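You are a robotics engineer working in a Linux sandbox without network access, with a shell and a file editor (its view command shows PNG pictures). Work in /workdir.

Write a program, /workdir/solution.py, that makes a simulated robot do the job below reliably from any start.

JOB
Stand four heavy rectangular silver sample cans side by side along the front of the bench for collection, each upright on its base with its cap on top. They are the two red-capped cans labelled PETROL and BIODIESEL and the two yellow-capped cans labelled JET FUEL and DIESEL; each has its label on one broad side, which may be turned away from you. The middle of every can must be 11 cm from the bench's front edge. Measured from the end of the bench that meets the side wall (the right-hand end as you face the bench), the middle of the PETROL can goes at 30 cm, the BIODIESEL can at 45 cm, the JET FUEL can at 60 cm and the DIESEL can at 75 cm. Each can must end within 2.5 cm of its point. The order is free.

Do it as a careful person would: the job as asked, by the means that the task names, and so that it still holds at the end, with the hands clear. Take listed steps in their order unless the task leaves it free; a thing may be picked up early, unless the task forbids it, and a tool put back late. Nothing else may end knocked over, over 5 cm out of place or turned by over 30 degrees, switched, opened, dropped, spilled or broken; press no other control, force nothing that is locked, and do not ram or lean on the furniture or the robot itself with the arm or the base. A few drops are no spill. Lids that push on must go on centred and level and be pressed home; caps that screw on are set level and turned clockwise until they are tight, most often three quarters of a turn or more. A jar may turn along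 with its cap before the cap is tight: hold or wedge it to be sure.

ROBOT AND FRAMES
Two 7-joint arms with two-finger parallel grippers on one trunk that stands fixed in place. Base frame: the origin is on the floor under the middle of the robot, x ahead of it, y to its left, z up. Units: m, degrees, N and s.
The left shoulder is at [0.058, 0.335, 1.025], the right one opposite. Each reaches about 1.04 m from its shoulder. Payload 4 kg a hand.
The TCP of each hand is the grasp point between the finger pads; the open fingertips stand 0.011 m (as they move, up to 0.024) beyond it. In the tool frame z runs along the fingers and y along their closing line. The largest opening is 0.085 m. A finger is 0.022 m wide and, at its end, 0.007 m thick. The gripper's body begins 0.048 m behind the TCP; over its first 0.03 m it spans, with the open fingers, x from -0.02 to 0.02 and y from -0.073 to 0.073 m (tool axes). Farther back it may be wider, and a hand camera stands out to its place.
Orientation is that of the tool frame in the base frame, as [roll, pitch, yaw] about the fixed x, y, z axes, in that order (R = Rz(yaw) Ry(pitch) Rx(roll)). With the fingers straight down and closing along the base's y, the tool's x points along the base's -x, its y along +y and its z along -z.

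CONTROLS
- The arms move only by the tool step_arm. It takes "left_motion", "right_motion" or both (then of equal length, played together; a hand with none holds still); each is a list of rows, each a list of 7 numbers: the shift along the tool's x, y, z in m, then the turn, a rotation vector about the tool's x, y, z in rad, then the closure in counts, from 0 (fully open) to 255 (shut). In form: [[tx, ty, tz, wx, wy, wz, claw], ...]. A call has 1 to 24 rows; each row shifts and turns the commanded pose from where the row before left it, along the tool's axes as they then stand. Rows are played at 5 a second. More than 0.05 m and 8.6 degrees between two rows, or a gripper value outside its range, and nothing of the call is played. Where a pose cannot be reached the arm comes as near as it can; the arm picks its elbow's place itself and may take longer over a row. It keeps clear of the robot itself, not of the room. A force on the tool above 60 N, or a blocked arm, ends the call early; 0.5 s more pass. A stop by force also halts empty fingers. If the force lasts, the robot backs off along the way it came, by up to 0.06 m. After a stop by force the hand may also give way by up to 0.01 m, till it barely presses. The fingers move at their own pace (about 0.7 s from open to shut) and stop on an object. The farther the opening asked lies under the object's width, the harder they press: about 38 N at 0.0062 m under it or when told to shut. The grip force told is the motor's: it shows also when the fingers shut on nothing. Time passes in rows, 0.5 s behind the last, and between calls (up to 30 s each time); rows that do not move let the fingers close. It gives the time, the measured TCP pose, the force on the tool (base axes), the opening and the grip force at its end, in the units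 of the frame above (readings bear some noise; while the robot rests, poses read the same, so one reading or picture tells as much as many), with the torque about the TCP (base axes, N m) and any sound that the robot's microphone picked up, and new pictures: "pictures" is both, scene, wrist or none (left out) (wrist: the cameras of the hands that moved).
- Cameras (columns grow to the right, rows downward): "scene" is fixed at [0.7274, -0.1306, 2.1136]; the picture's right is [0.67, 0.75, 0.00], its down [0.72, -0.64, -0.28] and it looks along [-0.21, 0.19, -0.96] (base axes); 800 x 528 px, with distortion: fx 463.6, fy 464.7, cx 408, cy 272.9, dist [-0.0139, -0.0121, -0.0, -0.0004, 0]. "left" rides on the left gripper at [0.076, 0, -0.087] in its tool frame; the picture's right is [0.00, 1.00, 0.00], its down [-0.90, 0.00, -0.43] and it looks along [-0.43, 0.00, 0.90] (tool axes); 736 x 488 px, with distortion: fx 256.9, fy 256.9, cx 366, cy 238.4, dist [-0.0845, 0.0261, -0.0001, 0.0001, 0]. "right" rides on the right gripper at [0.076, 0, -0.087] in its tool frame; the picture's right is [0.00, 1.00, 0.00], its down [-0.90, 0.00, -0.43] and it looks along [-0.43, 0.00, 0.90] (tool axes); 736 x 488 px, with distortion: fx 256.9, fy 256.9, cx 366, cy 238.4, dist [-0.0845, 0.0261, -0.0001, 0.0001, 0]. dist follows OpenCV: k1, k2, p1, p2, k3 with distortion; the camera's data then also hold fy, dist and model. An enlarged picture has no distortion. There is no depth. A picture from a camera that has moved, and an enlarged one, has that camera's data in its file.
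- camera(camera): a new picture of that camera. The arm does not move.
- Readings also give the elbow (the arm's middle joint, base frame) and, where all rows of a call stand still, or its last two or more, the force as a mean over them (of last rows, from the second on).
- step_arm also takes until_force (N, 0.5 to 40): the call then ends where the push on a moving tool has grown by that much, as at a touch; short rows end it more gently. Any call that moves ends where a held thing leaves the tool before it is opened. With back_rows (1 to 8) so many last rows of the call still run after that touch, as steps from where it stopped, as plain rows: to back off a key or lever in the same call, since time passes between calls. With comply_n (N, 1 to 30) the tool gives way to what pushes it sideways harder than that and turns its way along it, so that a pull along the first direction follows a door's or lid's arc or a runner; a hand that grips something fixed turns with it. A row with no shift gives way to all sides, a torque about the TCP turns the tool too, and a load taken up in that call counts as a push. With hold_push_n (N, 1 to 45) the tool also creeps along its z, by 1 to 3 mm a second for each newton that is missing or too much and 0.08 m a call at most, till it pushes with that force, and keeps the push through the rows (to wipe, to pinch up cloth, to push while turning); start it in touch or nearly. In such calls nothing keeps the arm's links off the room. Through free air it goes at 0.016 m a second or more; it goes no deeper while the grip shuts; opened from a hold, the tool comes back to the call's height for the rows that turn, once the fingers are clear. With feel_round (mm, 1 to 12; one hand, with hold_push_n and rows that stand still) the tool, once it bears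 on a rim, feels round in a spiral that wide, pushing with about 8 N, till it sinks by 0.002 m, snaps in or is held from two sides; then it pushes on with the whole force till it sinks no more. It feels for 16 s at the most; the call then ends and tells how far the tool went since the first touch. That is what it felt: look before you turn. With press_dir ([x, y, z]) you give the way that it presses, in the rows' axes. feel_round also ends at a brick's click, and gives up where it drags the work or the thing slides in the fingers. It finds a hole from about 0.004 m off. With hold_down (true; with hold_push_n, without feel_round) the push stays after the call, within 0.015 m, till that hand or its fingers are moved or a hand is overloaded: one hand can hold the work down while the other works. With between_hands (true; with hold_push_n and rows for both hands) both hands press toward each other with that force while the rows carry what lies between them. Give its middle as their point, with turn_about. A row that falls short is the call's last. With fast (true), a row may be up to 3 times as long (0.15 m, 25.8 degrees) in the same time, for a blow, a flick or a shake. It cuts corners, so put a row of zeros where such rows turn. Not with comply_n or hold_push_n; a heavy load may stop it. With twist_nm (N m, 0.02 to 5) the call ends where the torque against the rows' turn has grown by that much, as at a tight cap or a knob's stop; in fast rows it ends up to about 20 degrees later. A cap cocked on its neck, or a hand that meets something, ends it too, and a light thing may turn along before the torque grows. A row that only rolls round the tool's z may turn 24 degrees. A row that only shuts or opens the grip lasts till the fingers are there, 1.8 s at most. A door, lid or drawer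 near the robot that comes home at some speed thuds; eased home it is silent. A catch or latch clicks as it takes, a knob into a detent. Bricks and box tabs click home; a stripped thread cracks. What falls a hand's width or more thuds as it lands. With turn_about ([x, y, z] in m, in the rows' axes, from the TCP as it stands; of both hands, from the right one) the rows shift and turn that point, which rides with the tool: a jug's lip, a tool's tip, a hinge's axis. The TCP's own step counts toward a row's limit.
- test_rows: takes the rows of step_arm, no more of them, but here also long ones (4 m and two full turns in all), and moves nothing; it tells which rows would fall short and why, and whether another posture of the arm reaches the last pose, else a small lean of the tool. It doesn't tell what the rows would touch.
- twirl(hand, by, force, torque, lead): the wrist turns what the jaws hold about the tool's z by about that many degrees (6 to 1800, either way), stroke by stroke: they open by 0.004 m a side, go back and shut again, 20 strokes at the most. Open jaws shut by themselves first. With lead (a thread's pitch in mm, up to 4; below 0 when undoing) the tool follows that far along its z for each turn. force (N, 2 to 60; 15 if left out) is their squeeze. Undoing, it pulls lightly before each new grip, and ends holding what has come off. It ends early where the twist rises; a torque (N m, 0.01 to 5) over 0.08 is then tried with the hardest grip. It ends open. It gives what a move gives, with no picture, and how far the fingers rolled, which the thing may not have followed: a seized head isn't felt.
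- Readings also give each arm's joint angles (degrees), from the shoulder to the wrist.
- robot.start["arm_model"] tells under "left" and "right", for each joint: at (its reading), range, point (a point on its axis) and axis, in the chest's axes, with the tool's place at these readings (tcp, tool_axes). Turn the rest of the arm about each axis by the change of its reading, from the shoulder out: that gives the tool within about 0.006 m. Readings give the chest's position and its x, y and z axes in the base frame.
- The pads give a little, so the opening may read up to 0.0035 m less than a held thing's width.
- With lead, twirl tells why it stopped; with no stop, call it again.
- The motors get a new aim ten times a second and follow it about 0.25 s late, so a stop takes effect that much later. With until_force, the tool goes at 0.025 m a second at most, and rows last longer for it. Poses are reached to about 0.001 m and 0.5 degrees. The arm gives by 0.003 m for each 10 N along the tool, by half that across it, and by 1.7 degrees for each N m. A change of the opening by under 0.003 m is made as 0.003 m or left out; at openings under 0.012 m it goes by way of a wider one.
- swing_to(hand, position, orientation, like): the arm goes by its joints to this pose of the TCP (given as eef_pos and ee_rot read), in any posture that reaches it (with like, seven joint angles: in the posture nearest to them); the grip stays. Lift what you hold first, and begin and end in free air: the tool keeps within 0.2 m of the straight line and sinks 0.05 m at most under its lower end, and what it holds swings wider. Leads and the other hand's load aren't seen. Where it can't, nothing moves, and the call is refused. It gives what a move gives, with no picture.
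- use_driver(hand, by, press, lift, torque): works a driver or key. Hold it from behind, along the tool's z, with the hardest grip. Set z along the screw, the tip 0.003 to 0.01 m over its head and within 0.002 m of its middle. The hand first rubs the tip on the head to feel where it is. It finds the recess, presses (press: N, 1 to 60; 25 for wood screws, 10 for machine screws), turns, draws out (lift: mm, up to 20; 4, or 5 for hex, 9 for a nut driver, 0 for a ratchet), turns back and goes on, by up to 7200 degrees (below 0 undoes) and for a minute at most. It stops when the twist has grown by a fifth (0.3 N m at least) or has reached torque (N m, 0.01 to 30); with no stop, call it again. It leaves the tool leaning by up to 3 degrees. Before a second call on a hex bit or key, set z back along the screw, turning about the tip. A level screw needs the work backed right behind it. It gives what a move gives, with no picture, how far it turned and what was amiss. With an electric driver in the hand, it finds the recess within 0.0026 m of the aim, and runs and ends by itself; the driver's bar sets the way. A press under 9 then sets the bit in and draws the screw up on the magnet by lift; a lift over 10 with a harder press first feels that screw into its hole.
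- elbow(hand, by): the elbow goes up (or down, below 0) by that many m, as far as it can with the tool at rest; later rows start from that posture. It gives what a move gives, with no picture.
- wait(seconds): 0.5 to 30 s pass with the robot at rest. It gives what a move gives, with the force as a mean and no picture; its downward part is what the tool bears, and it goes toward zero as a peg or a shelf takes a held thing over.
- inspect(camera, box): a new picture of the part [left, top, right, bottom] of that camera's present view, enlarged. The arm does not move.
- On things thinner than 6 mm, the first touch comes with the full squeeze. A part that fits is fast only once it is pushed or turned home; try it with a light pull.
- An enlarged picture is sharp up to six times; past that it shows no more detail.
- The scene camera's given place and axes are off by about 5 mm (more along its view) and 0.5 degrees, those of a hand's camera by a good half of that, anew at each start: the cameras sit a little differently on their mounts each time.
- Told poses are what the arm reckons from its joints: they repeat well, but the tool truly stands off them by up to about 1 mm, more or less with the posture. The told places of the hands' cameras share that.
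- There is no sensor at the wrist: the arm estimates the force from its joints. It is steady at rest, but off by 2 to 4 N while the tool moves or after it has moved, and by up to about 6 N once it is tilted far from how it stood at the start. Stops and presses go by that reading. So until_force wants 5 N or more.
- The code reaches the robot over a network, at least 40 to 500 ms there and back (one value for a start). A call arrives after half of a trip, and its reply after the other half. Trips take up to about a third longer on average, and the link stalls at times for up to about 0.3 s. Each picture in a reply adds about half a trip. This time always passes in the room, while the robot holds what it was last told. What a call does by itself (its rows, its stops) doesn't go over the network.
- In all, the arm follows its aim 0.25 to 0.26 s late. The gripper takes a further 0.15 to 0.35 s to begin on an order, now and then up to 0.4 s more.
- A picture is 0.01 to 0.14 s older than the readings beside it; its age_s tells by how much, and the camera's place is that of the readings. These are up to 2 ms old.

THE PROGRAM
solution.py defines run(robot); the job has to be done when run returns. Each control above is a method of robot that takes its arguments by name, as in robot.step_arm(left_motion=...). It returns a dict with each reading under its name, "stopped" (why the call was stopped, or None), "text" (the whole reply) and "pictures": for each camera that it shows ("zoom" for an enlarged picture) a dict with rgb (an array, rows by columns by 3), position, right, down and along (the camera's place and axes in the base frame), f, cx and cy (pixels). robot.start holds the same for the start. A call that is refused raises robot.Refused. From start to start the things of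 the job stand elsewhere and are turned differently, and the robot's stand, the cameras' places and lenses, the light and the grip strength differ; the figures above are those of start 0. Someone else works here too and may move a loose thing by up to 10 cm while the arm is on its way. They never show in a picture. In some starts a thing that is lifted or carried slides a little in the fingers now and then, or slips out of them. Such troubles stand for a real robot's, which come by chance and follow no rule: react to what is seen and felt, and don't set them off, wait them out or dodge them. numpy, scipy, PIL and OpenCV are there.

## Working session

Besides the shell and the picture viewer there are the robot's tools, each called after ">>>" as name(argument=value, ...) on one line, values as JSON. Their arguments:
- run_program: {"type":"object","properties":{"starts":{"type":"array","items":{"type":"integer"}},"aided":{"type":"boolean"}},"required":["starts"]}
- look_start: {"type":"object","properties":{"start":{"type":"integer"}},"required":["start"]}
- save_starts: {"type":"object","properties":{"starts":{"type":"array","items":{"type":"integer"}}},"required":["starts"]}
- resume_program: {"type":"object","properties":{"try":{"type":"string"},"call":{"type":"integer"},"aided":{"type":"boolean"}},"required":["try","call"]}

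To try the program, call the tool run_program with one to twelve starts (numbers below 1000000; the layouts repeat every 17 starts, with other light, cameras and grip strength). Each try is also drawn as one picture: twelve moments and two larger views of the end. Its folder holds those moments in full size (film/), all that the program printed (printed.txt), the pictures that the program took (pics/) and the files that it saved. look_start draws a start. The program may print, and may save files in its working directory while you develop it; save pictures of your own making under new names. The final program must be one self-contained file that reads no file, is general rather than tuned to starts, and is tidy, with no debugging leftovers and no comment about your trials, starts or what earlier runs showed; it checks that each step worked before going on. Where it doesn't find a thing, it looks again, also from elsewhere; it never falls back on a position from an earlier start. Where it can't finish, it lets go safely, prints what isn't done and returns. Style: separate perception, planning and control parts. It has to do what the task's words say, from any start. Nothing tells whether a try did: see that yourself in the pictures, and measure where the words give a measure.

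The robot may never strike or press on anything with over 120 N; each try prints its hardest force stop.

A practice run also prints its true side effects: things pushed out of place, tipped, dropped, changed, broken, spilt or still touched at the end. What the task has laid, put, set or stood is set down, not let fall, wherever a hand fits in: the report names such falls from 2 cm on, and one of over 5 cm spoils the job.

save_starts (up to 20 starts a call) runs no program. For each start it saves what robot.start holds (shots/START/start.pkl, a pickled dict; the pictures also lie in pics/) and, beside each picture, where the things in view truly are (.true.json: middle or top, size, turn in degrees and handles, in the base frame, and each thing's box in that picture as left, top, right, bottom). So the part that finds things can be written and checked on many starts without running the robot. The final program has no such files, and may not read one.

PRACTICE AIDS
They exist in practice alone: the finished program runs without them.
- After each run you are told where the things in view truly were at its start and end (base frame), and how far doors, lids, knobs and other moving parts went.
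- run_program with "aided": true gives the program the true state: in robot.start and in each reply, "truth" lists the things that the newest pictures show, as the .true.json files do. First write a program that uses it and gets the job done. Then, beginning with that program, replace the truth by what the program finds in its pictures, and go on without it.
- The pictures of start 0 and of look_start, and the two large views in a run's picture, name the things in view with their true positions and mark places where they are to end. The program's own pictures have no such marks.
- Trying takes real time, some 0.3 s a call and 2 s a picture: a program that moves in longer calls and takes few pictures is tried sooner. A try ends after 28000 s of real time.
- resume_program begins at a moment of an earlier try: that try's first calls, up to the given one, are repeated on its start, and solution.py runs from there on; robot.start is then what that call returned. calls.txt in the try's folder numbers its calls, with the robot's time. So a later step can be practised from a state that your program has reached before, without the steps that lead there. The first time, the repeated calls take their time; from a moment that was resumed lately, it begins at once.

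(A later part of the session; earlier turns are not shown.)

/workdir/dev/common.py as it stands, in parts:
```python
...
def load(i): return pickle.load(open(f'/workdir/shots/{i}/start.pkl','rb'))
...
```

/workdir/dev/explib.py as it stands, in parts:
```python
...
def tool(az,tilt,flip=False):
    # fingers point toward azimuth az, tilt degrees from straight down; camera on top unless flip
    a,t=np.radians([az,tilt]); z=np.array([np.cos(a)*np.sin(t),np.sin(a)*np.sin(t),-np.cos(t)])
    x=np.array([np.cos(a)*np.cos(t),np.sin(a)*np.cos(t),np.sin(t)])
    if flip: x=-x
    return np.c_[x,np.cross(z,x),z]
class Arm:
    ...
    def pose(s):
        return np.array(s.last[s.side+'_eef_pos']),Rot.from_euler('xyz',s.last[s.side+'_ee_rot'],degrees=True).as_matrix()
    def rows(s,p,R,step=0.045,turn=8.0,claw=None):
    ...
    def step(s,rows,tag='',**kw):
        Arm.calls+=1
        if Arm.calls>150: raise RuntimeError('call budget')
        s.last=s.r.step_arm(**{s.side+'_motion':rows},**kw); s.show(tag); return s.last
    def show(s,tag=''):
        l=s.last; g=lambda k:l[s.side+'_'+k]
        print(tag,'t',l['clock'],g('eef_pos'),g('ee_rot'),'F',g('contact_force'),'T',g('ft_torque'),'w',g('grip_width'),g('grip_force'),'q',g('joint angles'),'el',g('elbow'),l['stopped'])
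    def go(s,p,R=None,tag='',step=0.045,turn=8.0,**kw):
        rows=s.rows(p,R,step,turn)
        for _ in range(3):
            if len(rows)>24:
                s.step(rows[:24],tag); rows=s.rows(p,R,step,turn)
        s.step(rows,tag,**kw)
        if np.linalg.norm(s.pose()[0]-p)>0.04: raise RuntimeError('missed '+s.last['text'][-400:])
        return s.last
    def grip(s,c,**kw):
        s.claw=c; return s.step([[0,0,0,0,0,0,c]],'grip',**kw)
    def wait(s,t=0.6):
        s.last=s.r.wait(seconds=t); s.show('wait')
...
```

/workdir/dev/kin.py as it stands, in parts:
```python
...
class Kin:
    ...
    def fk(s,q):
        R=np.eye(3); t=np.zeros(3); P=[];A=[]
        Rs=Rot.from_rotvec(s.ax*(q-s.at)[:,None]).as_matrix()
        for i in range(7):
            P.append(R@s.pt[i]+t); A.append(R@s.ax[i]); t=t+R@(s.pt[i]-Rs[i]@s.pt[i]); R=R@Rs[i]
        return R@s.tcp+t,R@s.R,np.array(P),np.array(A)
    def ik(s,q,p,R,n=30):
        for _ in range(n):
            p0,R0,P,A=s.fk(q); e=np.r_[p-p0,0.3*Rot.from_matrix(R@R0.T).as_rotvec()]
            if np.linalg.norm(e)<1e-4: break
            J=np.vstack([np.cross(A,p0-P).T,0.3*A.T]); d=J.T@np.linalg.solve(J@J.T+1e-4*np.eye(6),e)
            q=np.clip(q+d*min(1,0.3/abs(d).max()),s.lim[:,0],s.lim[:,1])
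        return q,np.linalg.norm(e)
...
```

View /workdir/dev/o.png

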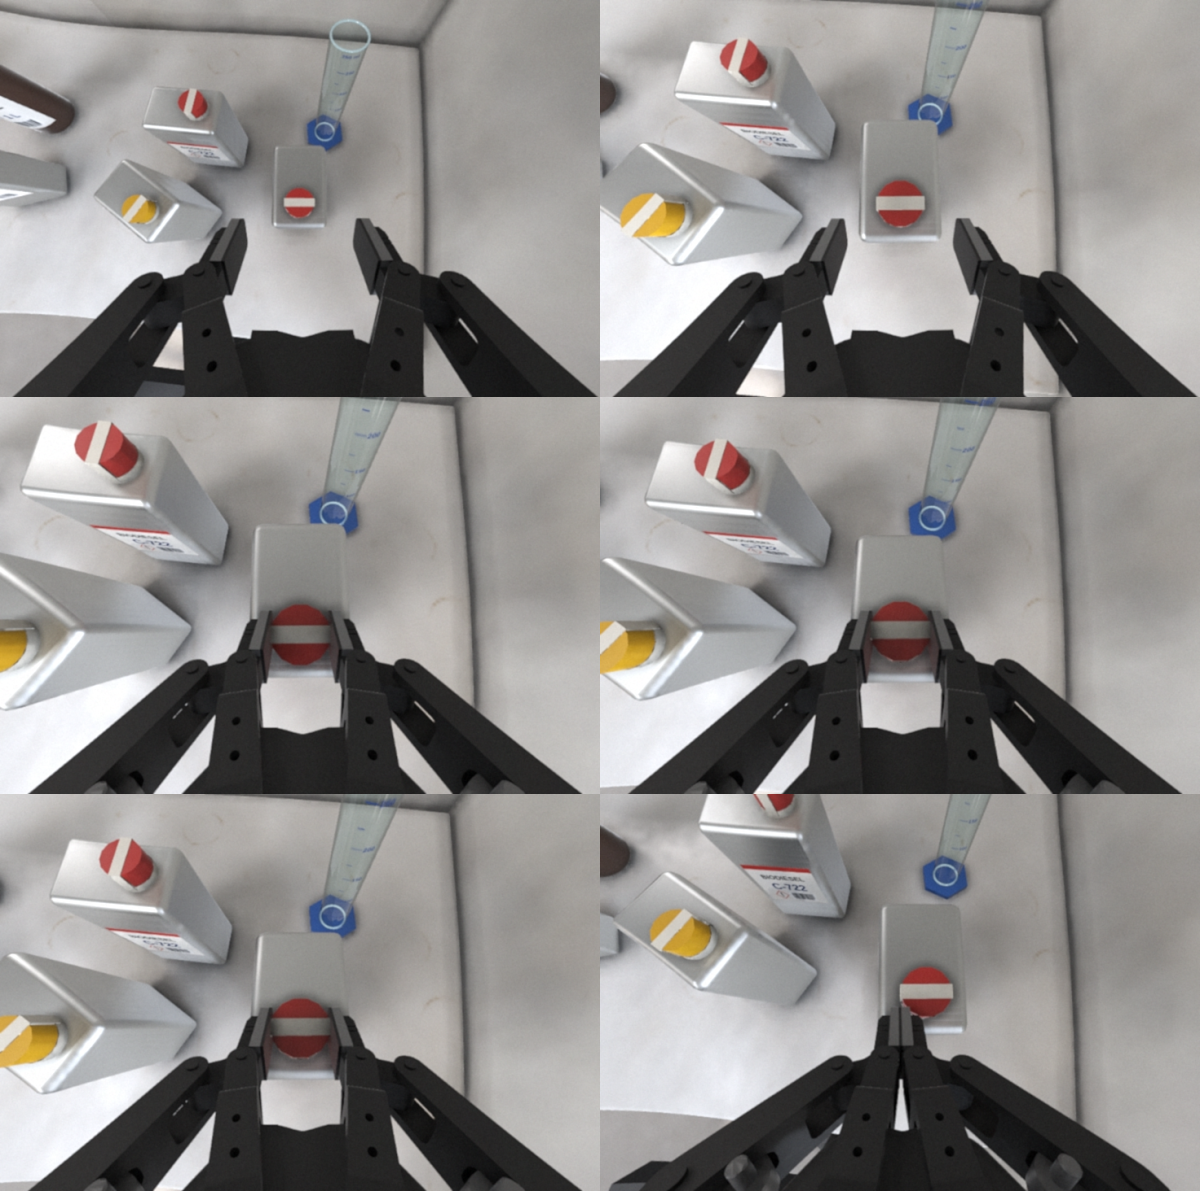

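```bash
cd /workdir; cat > dev/e3.py <<'EOF'
def tr(A):
    print('   ',[(t['centre'],t['yaw'],t['tilt']) for t in A.last.get('truth',[]) if t['name']=='sample can'][3:])
def run(robot):
    A=Arm(robot,'right')
    q7=robot.start['right_joint angles'][6]
    A.step([[0,0,0,0,0,np.radians(q7/7),0]]*7); A.go([0.5,-0.18,1.3],tool(18,25))
    A.go([0.65,-0.05,1.33],tool(18,55))
    u=lambda y:np.array([np.cos(np.radians(y)),np.sin(np.radians(y))])
    cap=np.array(robot.start['truth'][3]['centre'][:2])+0.025*u(-92)
    az,tilt=12,65
    R=tool(az,tilt); z=R[:,2]; t=np.radians(tilt)
    over=0.013
    c=np.array([*cap,1.1635+over*np.cos(t)+0.011*np.sin(t)])-(0.022-over)*z
    A.claw=60
    A.go(c-0.04*z+[0,0,0.06],R,pictures='wrist')
    A.go(c-0.03*z,R)
    A.go(c,R,step=0.015,until_force=8)
    A.grip(255,pictures='wrist'); tr(A)
    A.go(c+[0,0,0.012],R,step=0.005,pictures='wrist'); tr(A)
    c0=np.array([*cap,0])
    for dest,daz in [([0.87,-0.10],0),([0.72,-0.10],0),([0.6,-0.10],0),([0.6,-0.10],40),([0.6,-0.10],0),([0.8,-0.10],0),([0.6,-0.10],0)]:
        Z=Rot.from_euler('z',daz,degrees=True).as_matrix(); c2=Z@(c-c0)+[*dest,0]
        A.go(c2+[0,0,0.012],Z@R,step=0.015,turn=5,pictures='wrist'); tr(A)
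    A.go(c2+[0,0,-0.005],Z@R,step=0.005,until_force=8,pictures='wrist'); tr(A)
    A.grip(60,pictures='wrist'); tr(A)
    A.go(A.pose()[0]-0.05*Z@z+[0,0,0.05],Z@R,pictures='wrist'); tr(A)
EOF
cat dev/explib.py dev/e3.py > solution.py
```

```text
(no output)
```

>>> run_program(starts=[11,28], aided=true)

```text
start 11: the program ran to its end; ended at 50 s after 18 calls; force stops 0; side effects: none; picture: runs/006_start11/film.png
truly, at the start (base frame, m): sample can middle [0.766, 0.23, 1.092], turned -70.0 degrees; sample can middle [0.777, -0.285, 1.092], turned -175.0 degrees; sample can middle [0.753, 0.082, 1.092], turned -120.0 degrees; sample can middle [0.883, 0.07, 1.092], turned -92.0 degrees
truly, at the end (base frame, m): sample can middle [0.766, 0.23, 1.092], turned -70.0 degrees; sample can middle [0.777, -0.285, 1.092], turned -175.0 degrees; sample can middle [0.753, 0.082, 1.092], turned -120.0 degrees; sample can middle [0.602, -0.074, 1.092], turned -92.0 degrees; measuring cylinder middle [0.927, -0.236, 1.12], turned -82.0 degrees
q [26.4, 35.2, 17.5, 62.9, -14.9, 18.0, 4.7] el [0.2809, -0.2261, 1.3671] None
    [([0.871, -0.073, 1.108], -91.0, 1)]
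 t 22.7 [0.7114, -0.1029, 1.1954] [-179.8, -65.1, 12.0] F [2.8, 1.8, -10.9] T [-0.5, -0.16, -0.06] w 0.0328 35.9 q [50.9, 17.4, 36.2, 94.2, -7.7, 6.8, -3.3] el [0.147, -0.2328, 1.4251] None
    [([0.721, -0.075, 1.103], -91.0, 0)]
 t 26.0 [0.5922, -0.1011, 1.1939] [-179.8, -65.2, 12.0] F [0.1, -0.5, -8.4] T [-0.22, 0.19, 0.22] w 0.0328 35.4 q [113.5, 12.5, 95.2, 111.9, 1.0, 4.7, -14.8] el [0.033, -0.2361, 1.4339] None
    [([0.602, -0.074, 1.101], -91.0, 0)]
 t 31.3 [0.5957, -0.1095, 1.1938] [178.1, -64.2, 50.6] F [1.3, 0.7, -9.9] T [-0.24, -0.25, 0.38] w 0.0328 36.3 q [125.5, -51.5, 69.9, 104.7, 65.9, 33.5, -19.3] el [0.2571, -0.59, 1.291] stopped in row 8 (right hand): the arm was blocked (upper arm on something outside); the commanded pose is now the measured one
    [([0.587, -0.083, 1.101], -55.0, 1)]
 t 34.2 [0.5913, -0.1006, 1.1954] [-179.6, -64.8, 11.7] F [-0.5, -1.4, -10.2] T [-0.21, -0.06, 0.29] w 0.0328 36.1 q [134.6, -5.2, 98.7, 111.3, 82.6, 23.8, -87.7] el [0.0911, -0.3438, 1.4441] None
    [([0.601, -0.073, 1.103], -92.0, 0)]
 t 38.8 [0.7919, -0.102, 1.1953] [179.4, -64.9, 12.5] F [1.3, 0.6, -10.6] T [-0.52, 0.12, 0.06] w 0.0328 35.6 q [162.8, -38.1, 114.8, 79.8, 91.4, 38.2, -66.8] el [0.308, -0.3911, 1.3602] None
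    [([0.802, -0.075, 1.102], -92.0, 0)]
 t 43.3 [0.593, -0.1017, 1.1934] [180.0, -65.0, 12.0] F [0.9, -0.4, -9.8] T [-0.45, 0.16, 0.23] w 0.0328 35.8 q [135.6, -5.7, 99.5, 111.7, 85.0, 24.3, -89.7] el [0.094, -0.3461, 1.4439] None
    [([0.603, -0.075, 1.101], -92.0, 0)]
 t 45.2 [0.592, -0.1018, 1.1854] [-179.7, -65.0, 11.7] F [0.6, -0.3, -6.0] T [-0.37, 0.17, 0.24] w 0.0328 36.6 q [137.7, -6.9, 100.7, 112.8, 89.2, 25.3, -93.7] el [0.1011, -0.35, 1.4429] stopped in row 4 (right hand): the force on the tool changed by as much as was asked; the commanded pose now lies on the row's line, as far along as the tool got
    [([0.602, -0.075, 1.093], -92.0, 0)]
grip t 46.9 [0.593, -0.1015, 1.1854] [-179.7, -65.0, 11.7] F [1.1, -0.4, -0.7] T [-0.11, 0.02, 0.22] w 0.0652 0.0 q [138.3, -7.3, 100.9, 112.7, 89.5, 25.8, -93.8] el [0.104, -0.352, 1.4429] None
    [([0.602, -0.074, 1.092], -92.0, 0)]
 t 49.4 [0.5477, -0.1108, 1.2565] [-179.5, -65.0, 11.6] F [1.6, 0.5, -1.9] T [-0.27, -0.22, 0.2] w 0.0652 0.0 q [109.0, -15.8, 56.2, 107.3, 75.7, 44.6, -75.8] el [0.103, -0.4309, 1.4308] None
    [([0.602, -0.074, 1.092], -92.0, 0)]

start 28: the program ran to its end; ended at 46 s after 18 calls; force stops 0; side effects: none; picture: runs/006_start28/film.png
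truly, at the start (base frame, m): sample can middle [0.766, 0.23, 1.092], turned -70.0 degrees; sample can middle [0.777, -0.285, 1.092], turned -175.0 degrees; sample can middle [0.753, 0.082, 1.092], turned -120.0 degrees; sample can middle [0.883, 0.07, 1.092], turned -92.0 degrees
truly, at the end (base frame, m): sample can middle [0.766, 0.23, 1.092], turned -70.0 degrees; sample can middle [0.777, -0.285, 1.092], turned -175.0 degrees; sample can middle [0.753, 0.082, 1.092], turned -120.0 degrees; sample can middle [0.601, -0.075, 1.092], turned -92.0 degrees; measuring cylinder middle [0.927, -0.236, 1.12], turned -82.0 degrees
9 q [19.5, 34.7, 3.6, 62.6, 10.7, 18.0, -14.3] el [0.288, -0.255, 1.37] None
    [([0.87, -0.077, 1.109], -92.0, 1)]
 t 22.3 [0.7126, -0.1016, 1.1955] [-179.3, -65.4, 11.2] F [1.8, -1.0, -11.0] T [-0.33, -0.25, 0.51] w 0.0328 31.8 q [45.9, 17.0, 29.1, 94.0, 17.6, 6.5, -27.7] el [0.152, -0.2439, 1.4261] None
    [([0.723, -0.075, 1.104], -92.0, 1)]
 t 25.5 [0.5915, -0.1016, 1.1951] [179.8, -64.8, 12.2] F [2.0, -3.2, -10.6] T [-0.3, -0.19, 0.84] w 0.0328 32.2 q [114.3, 10.2, 93.6, 111.4, 30.9, 6.6, -43.6] el [0.038, -0.2508, 1.4381] None
    [([0.601, -0.076, 1.103], -92.0, 0)]
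 t 29.6 [0.5952, -0.1075, 1.1934] [178.9, -65.3, 50.8] F [-0.4, -1.5, -9.9] T [-0.31, -0.4, 0.75] w 0.0328 31.3 q [125.2, -52.1, 70.3, 105.2, 65.3, 31.7, -18.2] el [0.257, -0.593, 1.2879] stopped in row 8 (right hand): the arm was blocked (upper arm on something outside); the commanded pose is now the measured one
    [([0.588, -0.082, 1.102], -54.0, 1)]
 t 31.8 [0.5905, -0.1018, 1.1948] [177.9, -64.6, 13.6] F [3.4, -0.6, -11.3] T [-0.46, -0.13, 0.5] w 0.0328 31.6 q [112.4, 5.2, 85.6, 111.1, 64.1, 13.0, -74.0] el [0.054, -0.2849, 1.4429] None
    [([0.599, -0.078, 1.102], -92.0, 1)]
 t 36.1 [0.7932, -0.1004, 1.1956] [-178.6, -64.7, 10.9] F [0.1, -1.8, -11.0] T [-0.29, -0.23, 0.59] w 0.0328 31.9 q [23.5, 25.9, 5.5, 78.0, 21.2, 12.6, -26.2] el [0.2307, -0.2611, 1.4029] None
    [([0.802, -0.075, 1.104], -92.0, 0)]
 t 40.3 [0.5933, -0.1033, 1.1929] [-179.4, -65.3, 11.6] F [1.2, -1.2, -10.5] T [-0.42, -0.16, 0.61] w 0.0328 31.6 q [113.1, 9.3, 91.8, 112.1, 46.2, 5.9, -58.6] el [0.042, -0.2569, 1.4391] None
    [([0.603, -0.077, 1.101], -92.0, 0)]
 t 42.1 [0.5923, -0.1017, 1.1848] [-179.5, -65.4, 11.7] F [0.9, -2.2, -7.4] T [-0.05, -0.28, 0.63] w 0.0328 31.5 q [110.8, 11.0, 90.6, 113.3, 45.6, 3.4, -59.0] el [0.0401, -0.2451, 1.4372] stopped in row 4 (right hand): the force on the tool changed by as much as was asked; the commanded pose now lies on the row's line, as far along as the tool got
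    [([0.601, -0.075, 1.093], -92.0, 0)]
grip t 44.1 [0.5918, -0.102, 1.1837] [179.9, -65.0, 12.2] F [0.9, -2.2, -1.7] T [0.03, -0.47, 0.69] w 0.0653 0.1 q [110.6, 10.5, 89.9, 113.1, 45.7, 4.4, -58.7] el [0.0421, -0.2479, 1.437] None
    [([0.601, -0.075, 1.092], -92.0, 0)]
 t 45.8 [0.5473, -0.1117, 1.2555] [-179.8, -65.1, 11.9] F [1.5, -1.9, -0.6] T [-0.07, -0.08, 0.71] w 0.0653 0.2 q [162.7, 10.7, 139.7, 107.6, 21.7, 17.9, -31.5] el [-0.014, -0.29, 1.437] None
    [([0.601, -0.075, 1.092], -92.0, 0)]
```

```bash
cd /workdir/dev; cat > t3.py <<'EOF'
from kin import *
import re,ast
np.set_printoptions(precision=3,suppress=True,linewidth=200)
k=Kin(load(11),'right')
for f in ('006_start11','006_start28','003_start0'):
    qs=[np.array(ast.literal_eval(m)) for m in re.findall(r' q (\[.*?\])',open(f'../runs/{f}/printed.txt').read())]
    for a,b in zip(qs,qs[1:]):
        if abs(a-b).max()<4: continue
        q=np.radians(a); p0,R0,_,_=k.fk(q); p1,R1,P1,_=k.fk(np.radians(b)); w=Rot.from_matrix(R0.T@R1).as_rotvec()
        for s in np.linspace(0,1,41)[1:]:
            q,e=k.ik(q,p0+s*(p1-p0),R0@Rot.from_rotvec(w*s).as_matrix())
        print(b,np.degrees(q).round(1),'elbow err',k.fk(q)[2][3]-P1[3])
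    print()
EOF
python3 t3.py
```

```text
[44.5  6.8 32.5 58.  -6.  91.   4. ] [46.1  6.9 34.5 58.  -6.4 91.   4.3] elbow err [-0.     0.002 -0.   ]
[52.1 14.2 32.3 63.6 -3.  49.6 -5.9] [51.2 14.1 30.9 63.6 -2.3 49.6 -6.4] elbow err [ 0.001 -0.002  0.   ]
[ 41.9  42.9  32.7  39.6  -8.1  37.3 -15. ] [ 42.3  43.   34.   39.6  -9.6  37.4 -14.3] elbow err [-0.001  0.002 -0.001]
[ 43.8  44.1  32.8  50.4  -7.5  26.  -16. ] [ 43.9  44.1  33.   50.4  -7.8  26.  -15.8] elbow err [-0.  0. -0.]
[ 40.8  49.   32.1  42.   -8.5  29.7 -16.7] [ 40.8  49.   32.2  42.   -8.6  29.7 -16.7] elbow err [-0.  0. -0.]
[ 26.4  35.2  17.5  62.9 -14.9  18.    4.7] [ 25.6  35.1  15.8  62.9 -12.   17.8   2.6] elbow err [ 0.001 -0.003  0.001]
[50.9 17.4 36.2 94.2 -7.7  6.8 -3.3] [50.9 17.4 36.2 94.2 -8.1  6.8 -2.9] elbow err [ 0.  0. -0.]
[113.5  12.5  95.2 111.9   1.    4.7 -14.8] [113.5  12.5  95.2 111.9   0.6   4.7 -14.4] elbow err [ 0.  0. -0.]
[125.5 -51.5  69.9 104.7  65.9  33.5 -19.3] [141.5  -9.3 137.2 104.5 -67.9  38.7  93.2] elbow err [-0.137  0.233  0.149]
[134.6  -5.2  98.7 111.3  82.6  23.8 -87.7] [135.3  -4.7 100.  111.3  82.   23.1 -87.4] elbow err [-0.002  0.003  0.   ]
[162.8 -38.1 114.8  79.8  91.4  38.2 -66.8] [162.8 -38.1 114.9  79.8  91.4  38.1 -66.8] elbow err [-0.  0.  0.]
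[135.6  -5.7  99.5 111.7  85.   24.3 -89.7] [135.7  -5.7  99.6 111.7  85.   24.3 -89.7] elbow err [-0.  0.  0.]
[137.7  -6.9 100.7 112.8  89.2  25.3 -93.7] [137.9  -6.8 101.  112.8  89.1  25.1 -93.7] elbow err [-0.001  0.001  0.   ]
[109.  -15.8  56.2 107.3  75.7  44.6 -75.8] [169.1   9.5 144.3 107.   27.1  18.9 -36.3] elbow err [-0.112  0.131  0.008]

[23.5  7.1  5.7 56.8 -0.7 91.2  0.5] [24.1  7.1  6.5 56.8 -0.9 91.2  0.6] elbow err [-0.     0.001  0.   ]
[ 32.3  13.3   3.7  62.9  10.8  49.9 -14.1] [ 32.8  13.3   4.4  62.9  10.5  49.9 -13.9] elbow err [-0.     0.001  0.   ]
[ 35.9  41.6  13.8  39.2  13.6  37.6 -24.9] [ 35.   41.5  11.1  39.2  16.5  37.8 -26.2] elbow err [ 0.002 -0.004  0.001]
[ 37.8  43.   16.9  49.6  15.4  26.8 -29.8] [ 37.8  43.   16.9  49.6  15.3  26.8 -29.8] elbow err [-0.  0. -0.]
[ 35.1  47.7  14.9  41.7  14.   29.5 -27.7] [ 35.1  47.7  14.9  41.7  14.1  29.5 -27.7] elbow err [ 0. -0.  0.]
[ 19.5  34.7   3.6  62.6  10.7  18.  -14.3] [ 19.4  34.7   3.5  62.6  10.9  18.  -14.5] elbow err [ 0. -0.  0.]
[ 45.9  17.   29.1  94.   17.6   6.5 -27.7] [ 45.8  17.   28.9  94.   18.1   6.5 -28.2] elbow err [ 0. -0.  0.]
[114.3  10.2  93.6 111.4  30.9   6.6 -43.6] [114.2  10.1  93.5 111.4  31.7   6.7 -44.4] elbow err [ 0.    -0.001  0.   ]
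[125.2 -52.1  70.3 105.2  65.3  31.7 -18.2] [146.4  -9.3 143.7 104.8 -71.4  41.2  96.6] elbow err [-0.134  0.241  0.153]
[112.4   5.2  85.6 111.1  64.1  13.  -74. ] [109.2   3.7  80.7 111.1  68.6  14.9 -77.8] elbow err [ 0.006 -0.01   0.001]
[ 23.5  25.9   5.5  78.   21.2  12.6 -26.2] [ 23.6  25.9   5.6  78.   21.1  12.6 -26.1] elbow err [-0.  0.  0.]
[113.1   9.3  91.8 112.1  46.2   5.9 -58.6] [113.1   9.1  91.5 112.1  48.3   6.1 -60.6] elbow err [ 0.001 -0.001  0.   ]
[162.7  10.7 139.7 107.6  21.7  17.9 -31.5] [165.6  10.2 141.8 107.6  24.9  18.2 -34.4] elbow err [ 0.002 -0.005  0.001]

[ 12.8  16.2   3.2  61.2   2.2  67.5 174.8] [ 13.6  16.2   4.5  61.2   1.6  67.5 175. ] elbow err [-0.     0.002  0.   ]
[ 11.   20.4   2.5  64.4   1.1  60.4 176.1] [  9.   20.5  -0.8  64.3   2.9  60.4 175. ] elbow err [ 0.001 -0.005 -0.   ]
[ 11.   24.8   2.2  65.5   2.   54.8 175. ] [  9.6  24.9  -0.1  65.4   3.5  54.8 174.1] elbow err [ 0.001 -0.004 -0.   ]
[ 18.8   4.4  -0.6  90.9  10.8  51.  161.3] [ 20.    4.4   0.7  90.9  10.6  51.  161.5] elbow err [-0.     0.001  0.   ]
[ 19.5  -2.8  -2.1  85.   10.4  64.3 161.5] [ 19.7  -2.8  -1.9  85.   10.4  64.3 161.5] elbow err [ 0. -0. -0.]
```

```bash
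mkdir -p /workdir/dev/src; cd /workdir/dev; cat > e4.py <<'EOF'
def run(robot):
    import pickle
    for side,s in (('right',-1),('left',1)):
        A=Arm(robot,side)
        R=tool(0,30); e=Rot.from_matrix(R).as_euler('xyz',degrees=True)
        A.last=robot.swing_to(hand=side,position=[0.39,0.31*s,1.30],orientation=[float(x) for x in e],like=[0,-10,0,65,0,95,0]); A.show('ready')
    A.last=robot.camera(camera='scene')
    for side,s in (('right',-1),('left',1)):
        A=Arm(robot,side); A.last=robot.wait(seconds=0.5)
        def look(p,az,t):
            A.step(A.rows(p,tool(az,t))+[[0]*7],pictures='wrist')
            if np.linalg.norm(A.pose()[0]-p)>0.02: raise RuntimeError('missed')
        look([0.52,0.27*s,1.34],0,28)
        look([0.50,0.05*s,1.37],-10*s,55)
        if side=='left': look([0.50,0.50,1.37],0,55)
        else: look([0.50,-0.3,1.37],0,55)
        A.go([0.39,0.31*s,1.30],tool(0,30))
EOF
cat explib.py e4.py > ../solution.py; python3 - <<'EOF'
from kin import *
import explib
np.set_printoptions(precision=3,suppress=True,linewidth=200)
for side,s in (('right',-1),('left',1)):
  k=Kin(load(0),side)
  print(k.ax.round(2).tolist())
  q=np.radians([0,-10,0,65,0,95,0])
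  print(k.fk(q)[:2])
  for p,R in [([0.39,0.31*s,1.30],explib.tool(0,30)),([0.52,0.27*s,1.34],explib.tool(0,28)),([0.50,0.05*s,1.37],explib.tool(-10*s,55)),([0.5,0.5 if s>0 else -0.3,1.37],explib.tool(0,55))]:
        q,e=k.ik(q,np.array(p),R,100); print(np.degrees(q).round(1),e,k.fk(q)[2][3])
EOF
```

```text
[[0.0, 0.0, 1.0], [-0.53, 0.85, 0.0], [-0.07, -0.04, -1.0], [-0.54, 0.84, 0.0], [-0.82, -0.52, -0.22], [-0.54, 0.84, 0.0], [-0.0, -0.0, 1.0]]
(array([ 0.399, -0.329,  1.351]), array([[ 0.866, -0.   ,  0.5  ],
       [ 0.   , -1.   , -0.   ],
       [ 0.5  ,  0.   , -0.866]]))
[  0.6 -14.7  -3.1  78.9   1.1  85.8  -3.6] 5.5547687648632286e-05 [-0.047 -0.336  1.432]
[  3.4   8.2  -9.8  48.8   7.3  95.6 -10.2] 7.938633949725542e-05 [ 0.119 -0.332  1.441]
[ 24.    1.7 -28.   69.5  37.2  67.  -43.1] 9.60445324699984e-06 [ 0.071 -0.331  1.445]
[ 10.1 -14.3   0.9  82.8   9.2  57.2 -10.2] 9.906020879186523e-07 [-0.041 -0.353  1.433]
[[0.0, 0.0, -1.0], [-0.4, 0.92, 0.0], [0.09, 0.04, 1.0], [-0.75, 0.66, 0.04], [0.66, 0.72, 0.22], [-0.74, 0.67, 0.0], [-0.0, -0.0, -1.0]]
(array([0.399, 0.329, 1.351]), array([[ 0.866, -0.   ,  0.5  ],
       [-0.   , -1.   , -0.   ],
       [ 0.5  , -0.   , -0.866]]))
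[  0.6 -14.7  -3.2  78.9   1.1  85.8  -3.6] 5.5784239116790956e-05 [-0.047  0.337  1.432]
[  3.4   8.1  -9.8  48.9   7.3  95.6 -10.2] 7.919088624342285e-05 [0.119 0.332 1.441]
[ 24.    1.8 -28.1  69.5  37.2  67.  -43.2] 9.62203236631004e-06 [0.072 0.332 1.445]
[ 22.9 -12.7  47.4  77.9 -15.4  61.3  29.3] 4.157253540413384e-06 [-0.018  0.371  1.436]
```

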